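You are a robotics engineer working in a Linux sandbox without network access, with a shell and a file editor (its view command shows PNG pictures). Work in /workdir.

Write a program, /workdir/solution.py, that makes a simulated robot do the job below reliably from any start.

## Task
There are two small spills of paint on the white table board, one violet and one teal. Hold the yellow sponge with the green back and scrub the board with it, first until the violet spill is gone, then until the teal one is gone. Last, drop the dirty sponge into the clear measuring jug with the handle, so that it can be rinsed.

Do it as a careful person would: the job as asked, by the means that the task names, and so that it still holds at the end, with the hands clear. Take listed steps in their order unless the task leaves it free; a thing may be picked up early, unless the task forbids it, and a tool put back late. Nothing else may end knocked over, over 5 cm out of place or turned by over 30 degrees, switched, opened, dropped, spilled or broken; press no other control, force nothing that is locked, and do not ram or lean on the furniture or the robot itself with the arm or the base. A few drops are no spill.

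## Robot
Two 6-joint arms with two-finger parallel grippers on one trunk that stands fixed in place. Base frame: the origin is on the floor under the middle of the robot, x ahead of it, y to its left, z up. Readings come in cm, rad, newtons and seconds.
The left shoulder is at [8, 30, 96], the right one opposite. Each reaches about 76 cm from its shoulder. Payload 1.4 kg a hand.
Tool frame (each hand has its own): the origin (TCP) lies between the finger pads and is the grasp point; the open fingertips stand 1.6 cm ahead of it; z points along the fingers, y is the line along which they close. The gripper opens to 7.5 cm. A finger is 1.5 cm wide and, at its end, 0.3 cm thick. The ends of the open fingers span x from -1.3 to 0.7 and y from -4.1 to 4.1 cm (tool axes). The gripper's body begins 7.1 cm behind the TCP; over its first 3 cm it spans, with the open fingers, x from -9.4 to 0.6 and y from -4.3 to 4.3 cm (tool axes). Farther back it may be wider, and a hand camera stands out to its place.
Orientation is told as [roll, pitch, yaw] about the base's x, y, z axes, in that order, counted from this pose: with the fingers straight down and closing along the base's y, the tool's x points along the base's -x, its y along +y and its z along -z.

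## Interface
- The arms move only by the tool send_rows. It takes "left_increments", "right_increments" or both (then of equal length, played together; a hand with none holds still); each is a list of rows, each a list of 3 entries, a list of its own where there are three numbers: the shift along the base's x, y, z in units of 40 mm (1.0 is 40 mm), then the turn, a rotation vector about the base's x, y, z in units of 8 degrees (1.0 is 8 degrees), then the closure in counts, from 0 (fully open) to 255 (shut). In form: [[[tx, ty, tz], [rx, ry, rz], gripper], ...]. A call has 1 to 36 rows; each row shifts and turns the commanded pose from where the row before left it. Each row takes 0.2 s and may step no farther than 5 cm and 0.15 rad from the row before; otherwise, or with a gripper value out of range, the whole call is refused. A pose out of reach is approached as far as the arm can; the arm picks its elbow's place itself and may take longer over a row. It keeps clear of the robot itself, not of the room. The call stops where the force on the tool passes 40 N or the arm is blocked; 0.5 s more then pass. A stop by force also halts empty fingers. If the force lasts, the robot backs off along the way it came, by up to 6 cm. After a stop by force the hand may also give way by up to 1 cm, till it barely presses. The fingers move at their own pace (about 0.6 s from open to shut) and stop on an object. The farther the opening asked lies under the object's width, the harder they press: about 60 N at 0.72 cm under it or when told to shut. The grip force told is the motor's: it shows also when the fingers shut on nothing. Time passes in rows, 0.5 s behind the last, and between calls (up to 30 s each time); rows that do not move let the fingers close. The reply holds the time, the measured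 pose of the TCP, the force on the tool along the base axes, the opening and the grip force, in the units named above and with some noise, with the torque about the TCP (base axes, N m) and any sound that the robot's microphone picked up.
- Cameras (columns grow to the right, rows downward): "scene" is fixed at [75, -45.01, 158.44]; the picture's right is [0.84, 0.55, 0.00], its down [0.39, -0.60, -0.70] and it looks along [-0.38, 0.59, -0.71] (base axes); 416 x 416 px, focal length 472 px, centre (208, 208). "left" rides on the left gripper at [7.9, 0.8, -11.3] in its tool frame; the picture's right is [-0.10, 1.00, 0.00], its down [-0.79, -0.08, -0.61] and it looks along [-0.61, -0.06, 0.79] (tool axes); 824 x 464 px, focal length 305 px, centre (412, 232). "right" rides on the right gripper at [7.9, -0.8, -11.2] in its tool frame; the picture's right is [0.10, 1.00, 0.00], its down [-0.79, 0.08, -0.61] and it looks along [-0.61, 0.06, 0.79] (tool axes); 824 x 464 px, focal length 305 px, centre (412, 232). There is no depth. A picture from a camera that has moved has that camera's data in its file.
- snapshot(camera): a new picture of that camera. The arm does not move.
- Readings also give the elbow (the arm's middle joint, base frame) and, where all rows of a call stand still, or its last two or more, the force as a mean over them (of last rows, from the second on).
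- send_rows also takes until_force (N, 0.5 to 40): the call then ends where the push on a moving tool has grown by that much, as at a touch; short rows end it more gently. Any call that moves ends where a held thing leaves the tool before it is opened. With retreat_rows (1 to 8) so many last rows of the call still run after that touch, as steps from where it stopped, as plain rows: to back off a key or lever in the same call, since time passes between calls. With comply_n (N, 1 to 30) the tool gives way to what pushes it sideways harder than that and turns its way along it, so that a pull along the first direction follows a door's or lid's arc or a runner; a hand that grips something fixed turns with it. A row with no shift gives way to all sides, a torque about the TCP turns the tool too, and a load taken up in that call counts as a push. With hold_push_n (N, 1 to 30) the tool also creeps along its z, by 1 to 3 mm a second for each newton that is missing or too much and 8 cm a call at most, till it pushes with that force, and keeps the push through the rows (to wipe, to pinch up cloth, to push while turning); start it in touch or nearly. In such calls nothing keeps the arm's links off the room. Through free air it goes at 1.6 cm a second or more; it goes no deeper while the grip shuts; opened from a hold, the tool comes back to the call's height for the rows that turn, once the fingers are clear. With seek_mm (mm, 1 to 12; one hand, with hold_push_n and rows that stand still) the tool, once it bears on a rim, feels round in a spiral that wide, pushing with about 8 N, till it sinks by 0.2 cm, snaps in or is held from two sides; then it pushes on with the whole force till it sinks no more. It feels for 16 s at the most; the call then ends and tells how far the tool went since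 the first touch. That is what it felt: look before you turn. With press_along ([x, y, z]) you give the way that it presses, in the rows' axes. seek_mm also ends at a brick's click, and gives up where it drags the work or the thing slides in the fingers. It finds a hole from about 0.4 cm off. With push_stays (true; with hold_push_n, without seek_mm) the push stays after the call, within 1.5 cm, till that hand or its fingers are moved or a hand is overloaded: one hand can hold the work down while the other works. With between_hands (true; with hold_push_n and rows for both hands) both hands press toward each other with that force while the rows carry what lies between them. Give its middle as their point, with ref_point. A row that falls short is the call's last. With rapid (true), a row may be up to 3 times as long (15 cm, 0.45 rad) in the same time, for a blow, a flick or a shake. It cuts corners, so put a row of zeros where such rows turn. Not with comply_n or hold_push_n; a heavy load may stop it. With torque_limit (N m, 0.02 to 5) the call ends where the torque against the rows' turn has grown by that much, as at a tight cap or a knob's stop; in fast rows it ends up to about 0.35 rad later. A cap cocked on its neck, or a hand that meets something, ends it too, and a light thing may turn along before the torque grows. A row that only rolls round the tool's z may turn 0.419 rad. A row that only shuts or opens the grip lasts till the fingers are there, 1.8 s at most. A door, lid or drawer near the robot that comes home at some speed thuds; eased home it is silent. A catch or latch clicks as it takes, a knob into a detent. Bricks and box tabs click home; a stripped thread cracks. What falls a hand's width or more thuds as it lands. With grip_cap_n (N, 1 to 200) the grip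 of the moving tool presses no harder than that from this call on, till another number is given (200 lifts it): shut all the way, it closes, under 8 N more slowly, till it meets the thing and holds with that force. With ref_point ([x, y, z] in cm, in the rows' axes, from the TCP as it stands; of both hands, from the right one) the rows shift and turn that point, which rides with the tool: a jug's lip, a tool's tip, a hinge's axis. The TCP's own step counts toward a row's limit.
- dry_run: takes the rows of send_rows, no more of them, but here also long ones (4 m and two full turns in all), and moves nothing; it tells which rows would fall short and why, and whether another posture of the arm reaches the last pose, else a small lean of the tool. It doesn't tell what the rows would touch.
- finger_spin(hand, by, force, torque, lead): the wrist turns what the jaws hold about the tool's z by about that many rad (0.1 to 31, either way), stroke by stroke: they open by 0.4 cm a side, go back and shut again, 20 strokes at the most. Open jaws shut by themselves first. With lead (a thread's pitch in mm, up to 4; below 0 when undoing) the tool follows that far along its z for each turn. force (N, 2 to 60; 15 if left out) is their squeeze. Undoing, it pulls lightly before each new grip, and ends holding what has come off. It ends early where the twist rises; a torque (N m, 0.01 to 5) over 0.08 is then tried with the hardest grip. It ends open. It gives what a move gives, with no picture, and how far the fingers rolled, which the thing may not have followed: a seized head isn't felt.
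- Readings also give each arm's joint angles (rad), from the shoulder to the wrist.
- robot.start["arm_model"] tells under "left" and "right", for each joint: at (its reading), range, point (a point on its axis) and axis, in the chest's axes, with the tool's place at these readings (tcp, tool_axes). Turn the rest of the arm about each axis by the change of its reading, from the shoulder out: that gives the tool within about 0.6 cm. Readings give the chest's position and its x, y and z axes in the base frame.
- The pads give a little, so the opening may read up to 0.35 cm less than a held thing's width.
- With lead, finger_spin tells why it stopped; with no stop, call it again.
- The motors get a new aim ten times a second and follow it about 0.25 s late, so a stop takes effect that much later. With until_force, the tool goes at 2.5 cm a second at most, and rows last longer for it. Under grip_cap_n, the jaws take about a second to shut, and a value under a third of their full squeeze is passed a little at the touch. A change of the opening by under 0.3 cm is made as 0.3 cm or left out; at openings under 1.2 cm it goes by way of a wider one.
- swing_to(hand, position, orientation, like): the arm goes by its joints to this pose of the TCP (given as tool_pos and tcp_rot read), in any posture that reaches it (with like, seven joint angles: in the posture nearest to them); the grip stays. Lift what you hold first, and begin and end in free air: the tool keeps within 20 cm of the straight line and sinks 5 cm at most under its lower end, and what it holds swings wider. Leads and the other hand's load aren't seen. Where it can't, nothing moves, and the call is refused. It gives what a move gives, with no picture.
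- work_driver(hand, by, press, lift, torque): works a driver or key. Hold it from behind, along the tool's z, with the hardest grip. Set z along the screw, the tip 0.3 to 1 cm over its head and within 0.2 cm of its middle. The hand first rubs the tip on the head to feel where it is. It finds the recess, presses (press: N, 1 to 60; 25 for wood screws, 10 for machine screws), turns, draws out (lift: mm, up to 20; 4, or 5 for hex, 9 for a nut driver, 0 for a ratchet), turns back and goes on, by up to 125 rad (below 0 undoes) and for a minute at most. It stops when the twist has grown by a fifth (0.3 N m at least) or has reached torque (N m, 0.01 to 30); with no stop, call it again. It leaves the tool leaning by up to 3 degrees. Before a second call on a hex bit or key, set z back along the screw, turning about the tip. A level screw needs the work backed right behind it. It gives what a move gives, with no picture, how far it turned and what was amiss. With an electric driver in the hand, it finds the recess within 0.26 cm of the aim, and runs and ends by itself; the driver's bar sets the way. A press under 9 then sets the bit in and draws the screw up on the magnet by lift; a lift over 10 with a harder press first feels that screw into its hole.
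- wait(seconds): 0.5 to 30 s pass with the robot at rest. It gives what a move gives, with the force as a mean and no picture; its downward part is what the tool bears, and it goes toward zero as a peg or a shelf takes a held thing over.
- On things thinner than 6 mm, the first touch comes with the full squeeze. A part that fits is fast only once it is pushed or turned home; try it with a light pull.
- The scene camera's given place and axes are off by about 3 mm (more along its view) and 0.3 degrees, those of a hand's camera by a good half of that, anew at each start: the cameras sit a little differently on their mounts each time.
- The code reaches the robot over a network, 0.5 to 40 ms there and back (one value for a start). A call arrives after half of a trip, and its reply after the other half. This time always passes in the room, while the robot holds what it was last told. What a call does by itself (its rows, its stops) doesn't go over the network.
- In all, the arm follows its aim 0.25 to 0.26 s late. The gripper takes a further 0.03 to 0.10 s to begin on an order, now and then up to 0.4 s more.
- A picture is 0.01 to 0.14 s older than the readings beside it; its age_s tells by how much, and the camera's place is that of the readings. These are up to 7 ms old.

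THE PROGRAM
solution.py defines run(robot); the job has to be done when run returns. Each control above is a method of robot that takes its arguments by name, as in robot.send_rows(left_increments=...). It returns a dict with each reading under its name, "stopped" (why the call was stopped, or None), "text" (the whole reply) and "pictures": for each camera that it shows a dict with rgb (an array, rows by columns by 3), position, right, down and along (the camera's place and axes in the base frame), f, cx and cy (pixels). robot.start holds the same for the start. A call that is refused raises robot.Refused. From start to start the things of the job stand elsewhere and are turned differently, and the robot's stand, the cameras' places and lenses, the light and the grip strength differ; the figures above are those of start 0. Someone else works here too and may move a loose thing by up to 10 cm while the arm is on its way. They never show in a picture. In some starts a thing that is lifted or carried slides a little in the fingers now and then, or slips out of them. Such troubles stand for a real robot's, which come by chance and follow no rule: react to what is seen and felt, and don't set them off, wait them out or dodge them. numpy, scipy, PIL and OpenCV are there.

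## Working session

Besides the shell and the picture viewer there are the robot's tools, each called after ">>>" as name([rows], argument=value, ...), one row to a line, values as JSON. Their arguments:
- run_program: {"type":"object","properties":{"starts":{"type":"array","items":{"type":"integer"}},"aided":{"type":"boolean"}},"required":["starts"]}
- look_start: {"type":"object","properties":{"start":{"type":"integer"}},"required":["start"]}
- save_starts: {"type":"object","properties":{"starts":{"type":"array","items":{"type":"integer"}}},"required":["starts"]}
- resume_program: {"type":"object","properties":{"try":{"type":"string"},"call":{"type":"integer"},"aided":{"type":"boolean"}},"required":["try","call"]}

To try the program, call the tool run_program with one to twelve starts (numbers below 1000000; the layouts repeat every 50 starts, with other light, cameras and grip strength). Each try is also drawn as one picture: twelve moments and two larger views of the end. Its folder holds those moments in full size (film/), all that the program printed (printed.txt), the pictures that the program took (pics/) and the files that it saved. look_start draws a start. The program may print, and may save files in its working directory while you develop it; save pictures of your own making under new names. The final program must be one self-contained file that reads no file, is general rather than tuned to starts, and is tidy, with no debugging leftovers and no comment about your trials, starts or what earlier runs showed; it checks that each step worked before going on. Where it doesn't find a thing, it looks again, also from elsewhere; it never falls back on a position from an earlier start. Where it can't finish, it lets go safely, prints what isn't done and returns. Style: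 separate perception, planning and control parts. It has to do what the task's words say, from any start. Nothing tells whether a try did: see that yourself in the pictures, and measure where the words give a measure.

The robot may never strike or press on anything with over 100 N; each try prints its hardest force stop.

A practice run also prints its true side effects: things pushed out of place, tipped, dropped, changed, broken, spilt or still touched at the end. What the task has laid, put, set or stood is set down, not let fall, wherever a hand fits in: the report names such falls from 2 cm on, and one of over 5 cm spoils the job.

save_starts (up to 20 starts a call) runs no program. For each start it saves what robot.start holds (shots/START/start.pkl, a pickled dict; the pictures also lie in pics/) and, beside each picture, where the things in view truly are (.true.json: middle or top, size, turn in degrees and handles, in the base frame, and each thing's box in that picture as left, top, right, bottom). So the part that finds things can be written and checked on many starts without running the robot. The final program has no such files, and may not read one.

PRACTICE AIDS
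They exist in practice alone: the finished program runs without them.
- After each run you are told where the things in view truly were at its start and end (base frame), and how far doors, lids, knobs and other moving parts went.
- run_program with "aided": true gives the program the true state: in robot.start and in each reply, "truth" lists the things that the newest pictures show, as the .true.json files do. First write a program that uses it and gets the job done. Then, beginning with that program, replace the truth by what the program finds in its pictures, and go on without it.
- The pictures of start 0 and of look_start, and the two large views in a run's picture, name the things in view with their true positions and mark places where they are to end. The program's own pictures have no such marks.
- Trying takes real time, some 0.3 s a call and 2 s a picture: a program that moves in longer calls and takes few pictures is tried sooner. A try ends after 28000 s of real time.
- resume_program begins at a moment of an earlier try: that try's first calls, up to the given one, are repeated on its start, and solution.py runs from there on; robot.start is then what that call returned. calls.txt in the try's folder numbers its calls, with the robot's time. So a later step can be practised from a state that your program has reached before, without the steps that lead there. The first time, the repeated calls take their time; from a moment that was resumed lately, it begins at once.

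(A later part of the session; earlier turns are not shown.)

View /workdir/tmp/f_a.png

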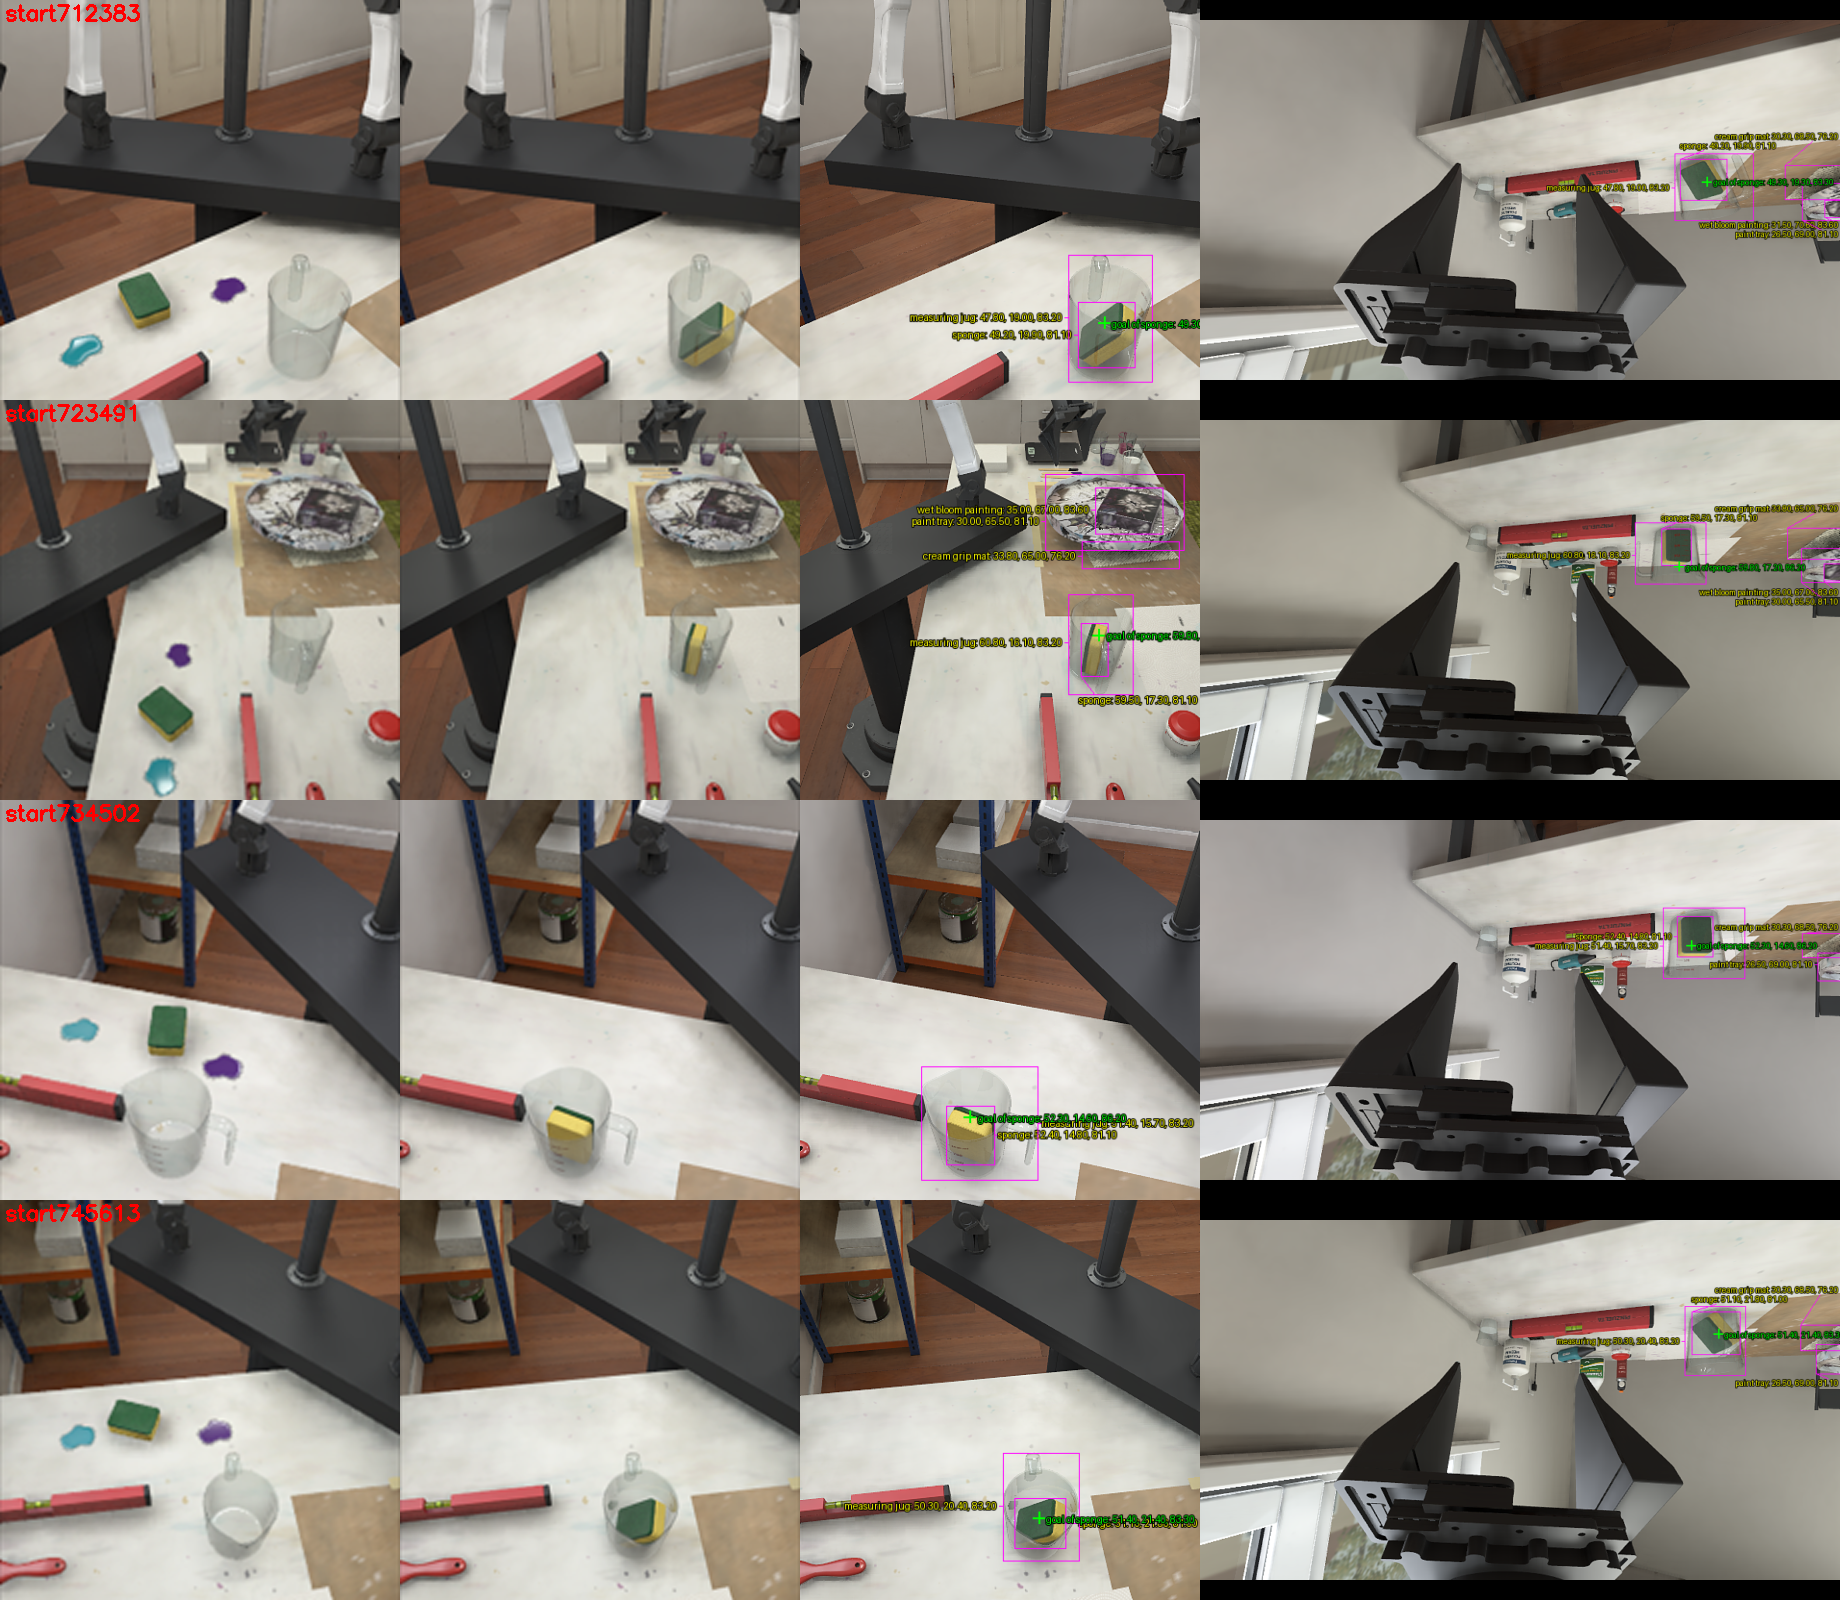

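View /workdir/tmp/f_b.png

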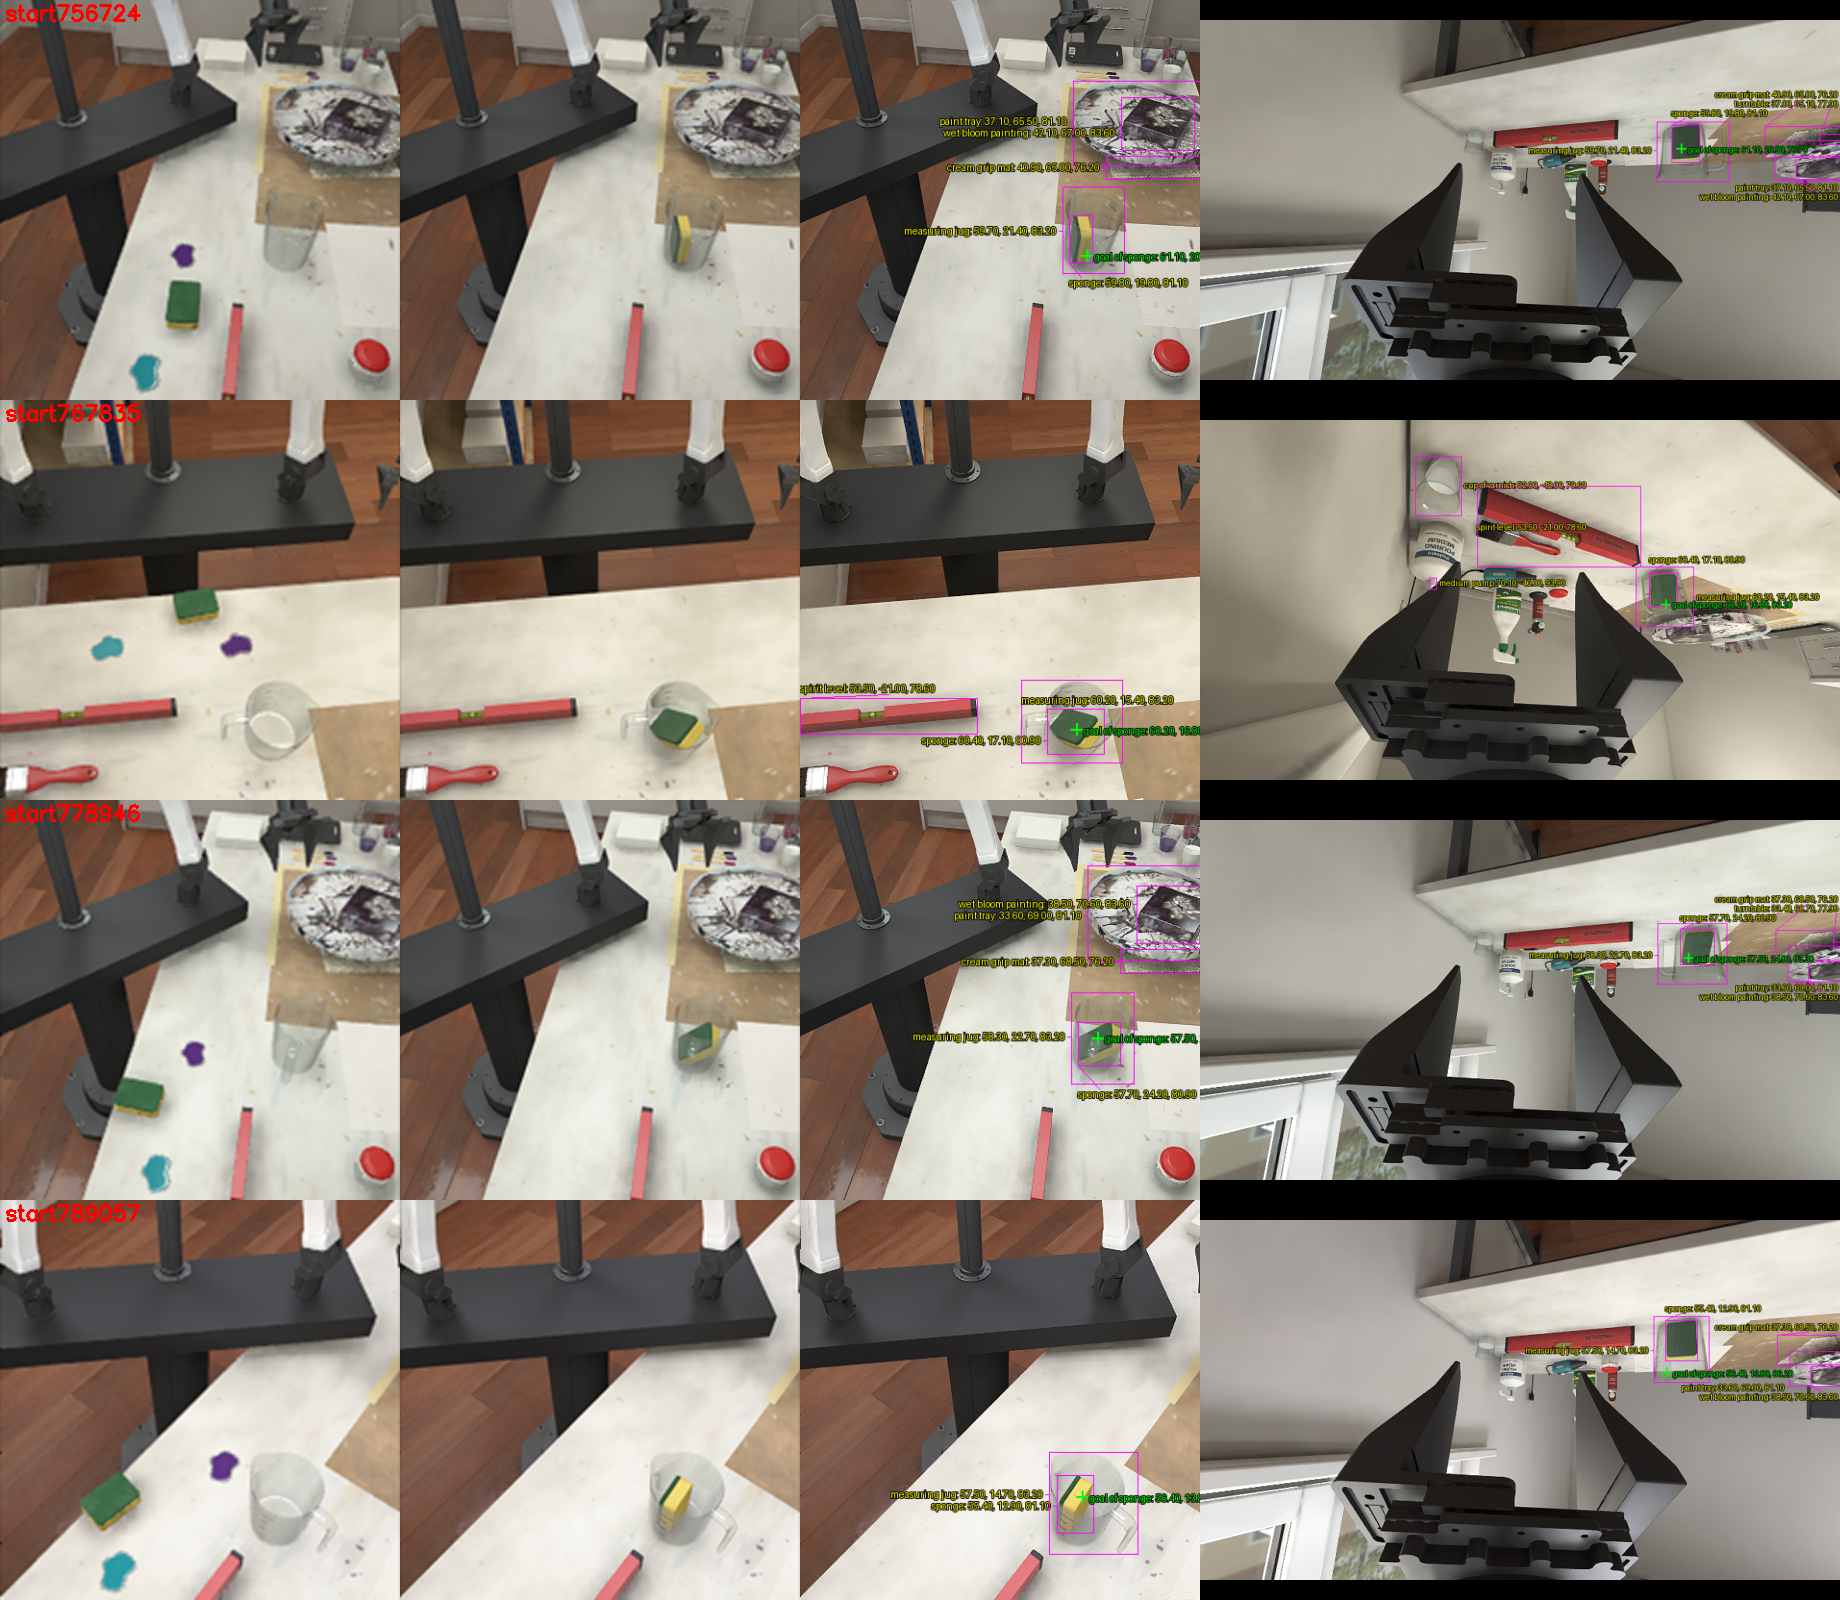

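View /workdir/tmp/f_c.png

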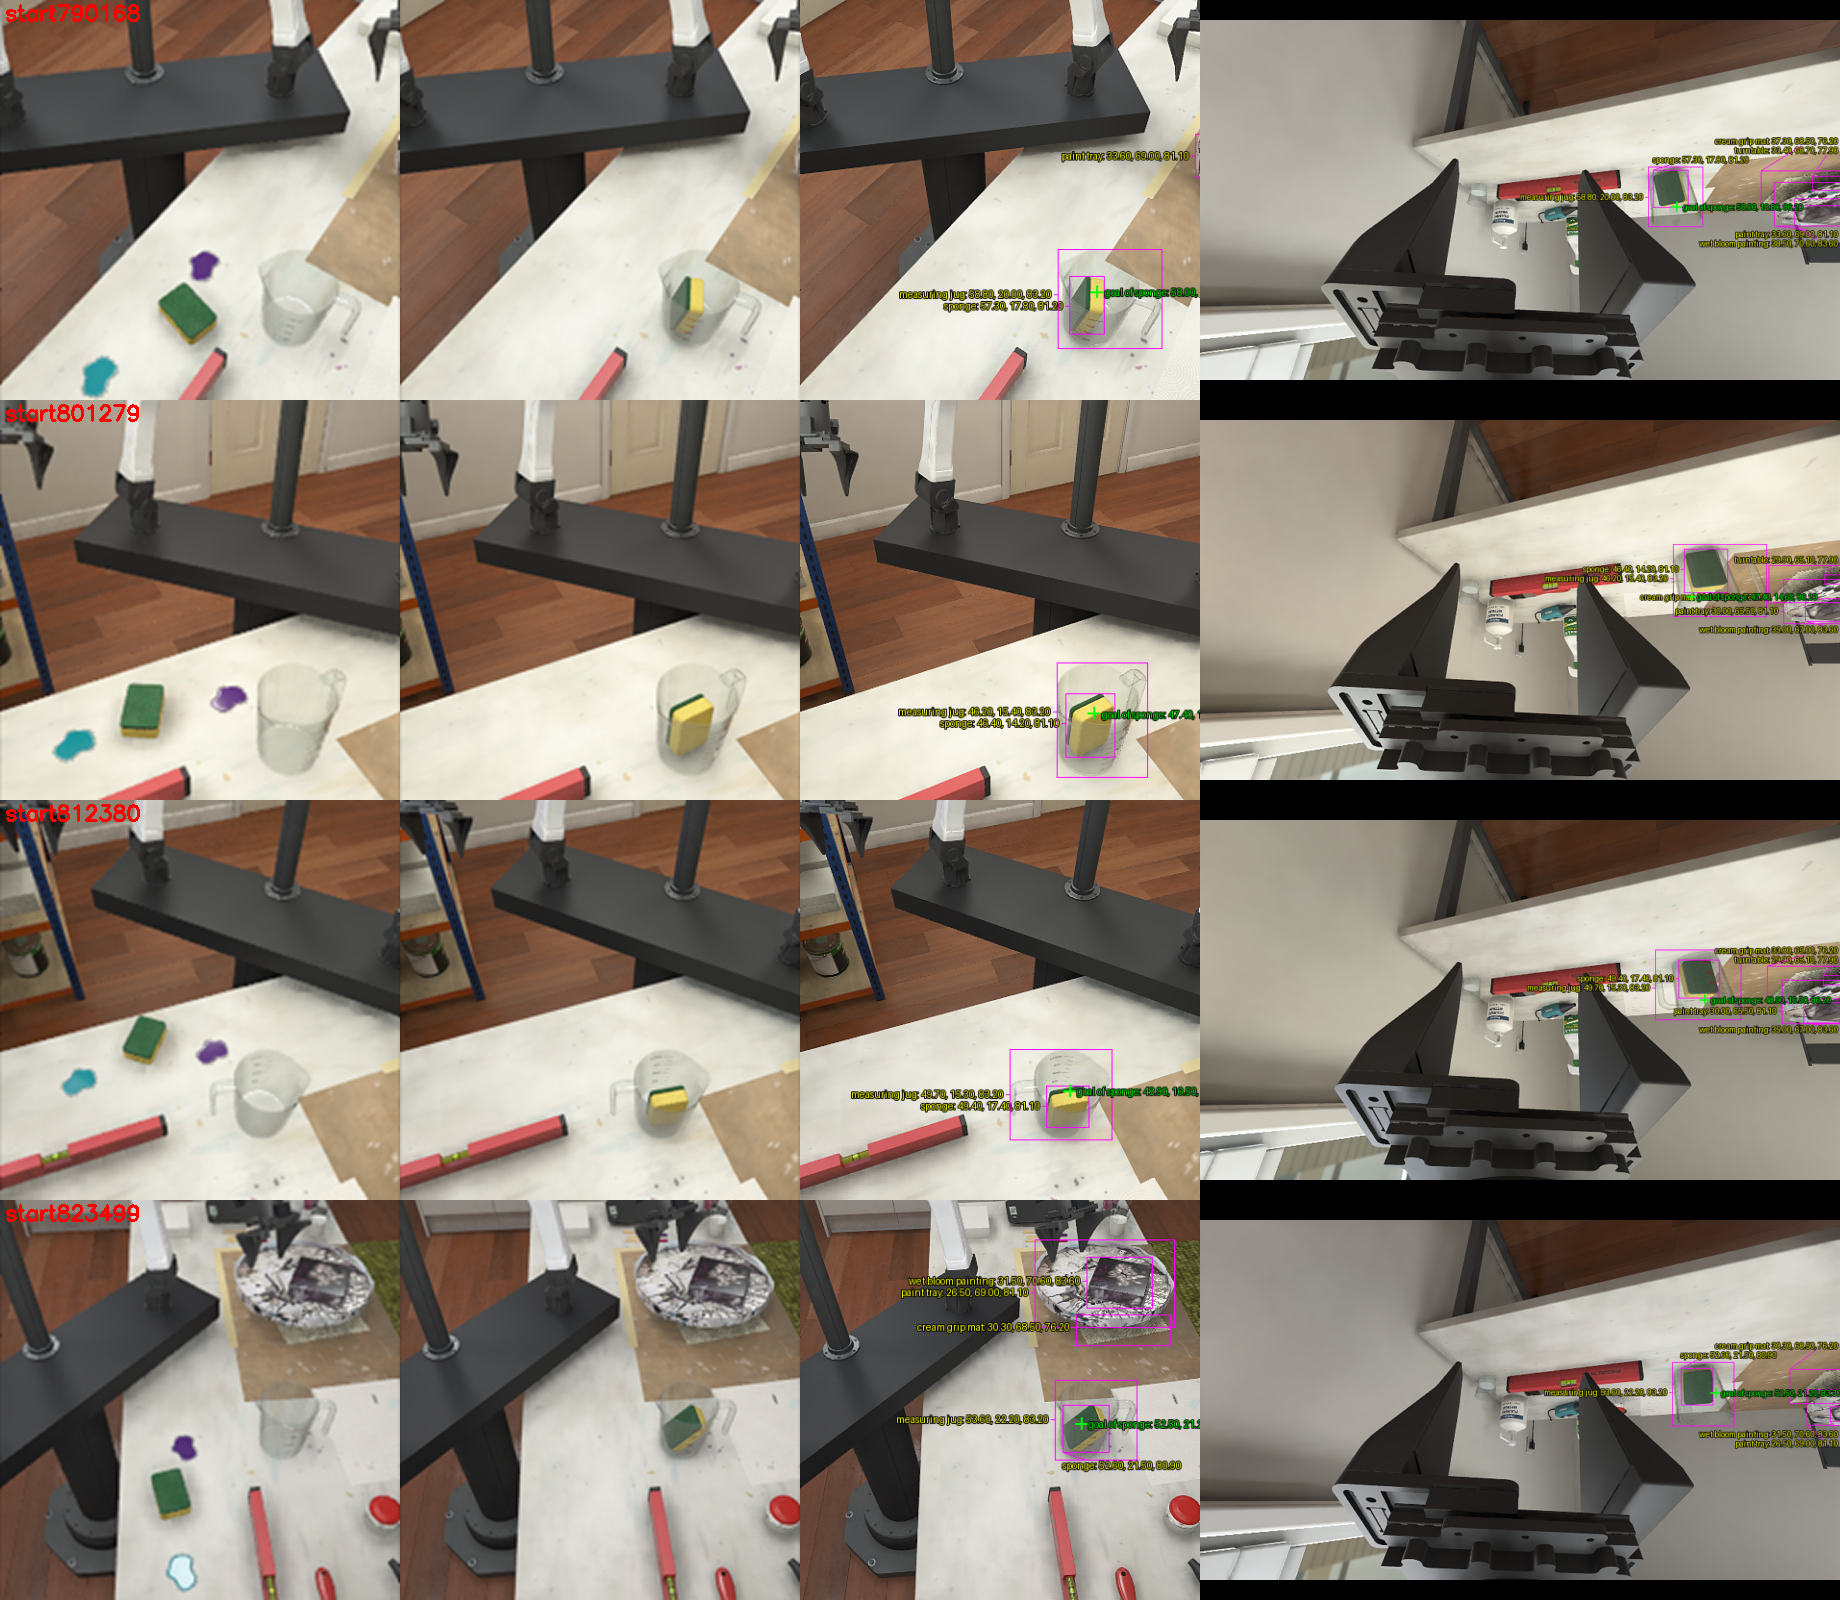

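```bash
cd /workdir && python3 - <<'EOF'
import glob,re
for r in sorted(glob.glob('runs/04[45]_*')):
    rows=[l.split() for l in open(r+'/calls.txt') if re.match(r'\d+ ',l)]
    t=[float(x[1]) for x in rows]; d=[b-a for a,b in zip(t,t[1:])]
    runs=[];n=0
    for x,row in zip(d,rows[1:]):
        if row[3]=='send_rows' and 4.1<x<5.6: n+=1
        else:
            if n>=3: runs.append(n)
            n=0
    extra=[' '.join(x) for x in rows if len(x)>4]
    print(r[5:], t[-1], 'laps per rub', runs, extra[:3], open(r+'/printed.txt').read().strip().replace('\n',' | ')[:110])
EOF
python3 -m pyflakes solution.py 2>&1 | head; grep -nE "open\(|truth|pickle|imread|imwrite|np\.load|np\.save|start ?[0-9]|TODO|debug" solution.py; grep -n "print(" solution.py
```

```text
044_start326177 192.5 laps per rub [9, 9] [] Both spills are gone and the sponge is in the jug.
044_start400627 222.2 laps per rub [9, 9] [] Both spills are gone and the sponge is in the jug.
044_start612327 219.6 laps per rub [9, 9] [] Both spills are gone and the sponge is in the jug.
044_start623477 193.0 laps per rub [9, 9] [] Both spills are gone and the sponge is in the jug.
044_start634501 252.7 laps per rub [9, 9, 9] [] Both spills are gone and the sponge is in the jug.
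044_start645612 201.8 laps per rub [9, 9] [] Both spills are gone and the sponge is in the jug.
044_start656723 252.2 laps per rub [9, 9] [] Setback: the sponge has slid too far in the fingers | Both spills are gone and the sponge is in the jug.
044_start667834 193.5 laps per rub [9, 9] [] Both spills are gone and the sponge is in the jug.
044_start678945 205.2 laps per rub [9, 9] [] Both spills are gone and the sponge is in the jug.
044_start689056 197.3 laps per rub [9, 9] [] Both spills are gone and the sponge is in the jug.
044_start690167 199.5 laps per rub [9, 9] [] Both spills are gone and the sponge is in the jug.
044_start701278 203.6 laps per rub [9, 9] [] Both spills are gone and the sponge is in the jug.
045_start712383 262.2 laps per rub [9, 9, 9] [] Both spills are gone and the sponge is in the jug.
045_start723491 204.3 laps per rub [9, 9] [] Both spills are gone and the sponge is in the jug.
045_start734502 203.8 laps per rub [9, 9] [] Both spills are gone and the sponge is in the jug.
045_start745613 206.6 laps per rub [9, 9] [] Both spills are gone and the sponge is in the jug.
045_start756724 208.0 laps per rub [9, 9] [] Both spills are gone and the sponge is in the jug.
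045_start767835 204.9 laps per rub [9, 9] [] Both spills are gone and the sponge is in the jug.
045_start778946 204.2 laps per rub [9, 9] [] Both spills are gone and the sponge is in the jug.
045_start789057 201.7 laps per rub [9, 9] [] Both spills are gone and the sponge is in the jug.
045_start790168 202.2 laps per rub [9, 9] [] Both spills are gone and the sponge is in the jug.
045_start801279 203.8 laps per rub [9, 9] [] Both spills are gone and the sponge is in the jug.
045_start812380 200.9 laps per rub [9, 9] [] Both spills are gone and the sponge is in the jug.
045_start823499 208.1 laps per rub [9, 9] [] Both spills are gone and the sponge is in the jug.
python3.13: No module named pyflakes
1672:                print(f"Setback: {trouble}")
1688:        print("Not done: " + "; ".join(undone) + ".")
1690:        print("Both spills are gone and the sponge is in the jug.")
```

View /workdir/runs/045_start712383/film.png

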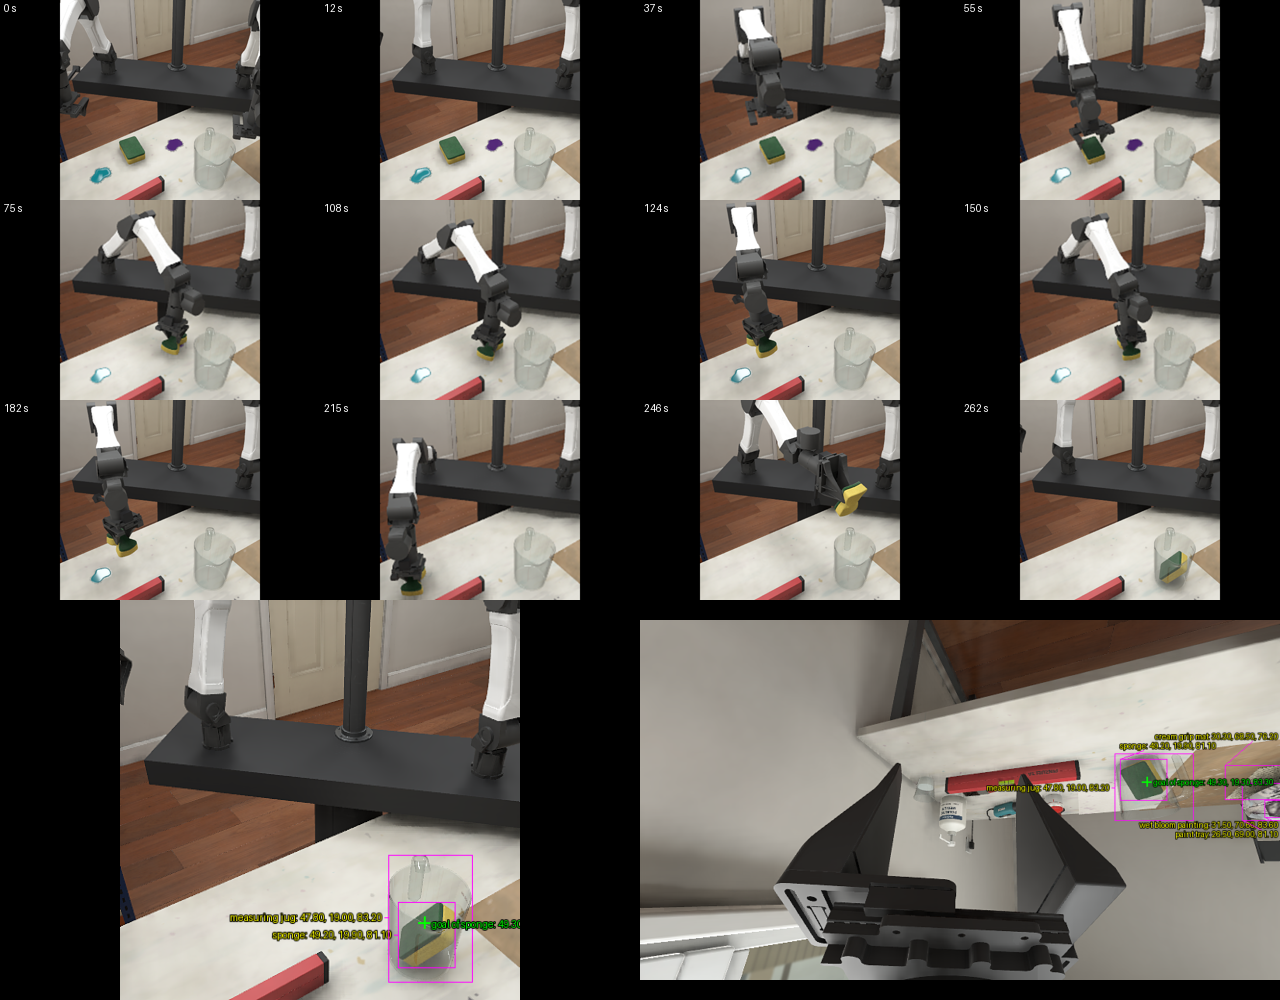

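View /workdir/runs/044_start634501/film.png

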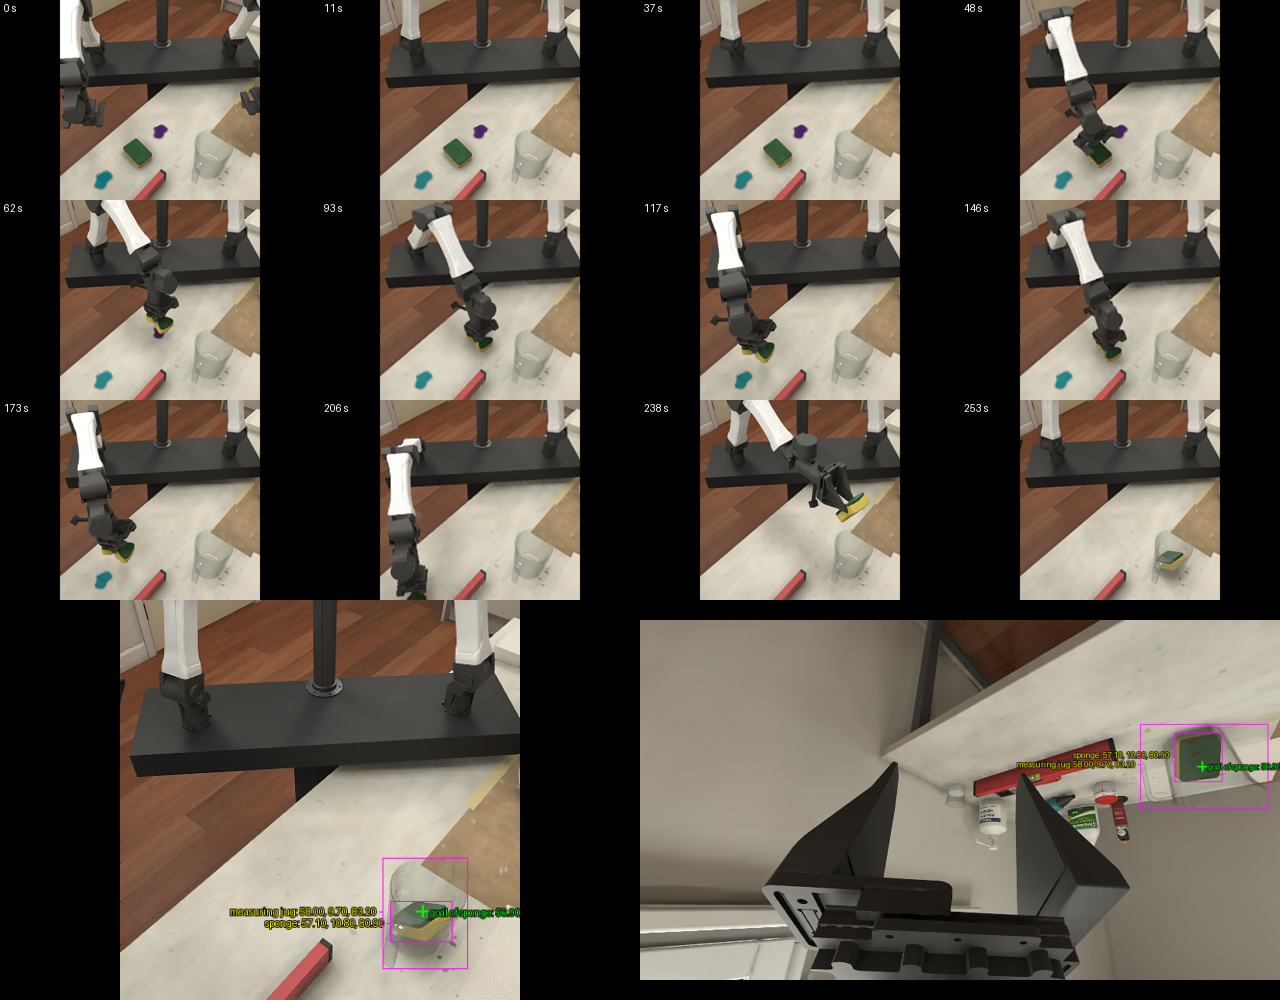

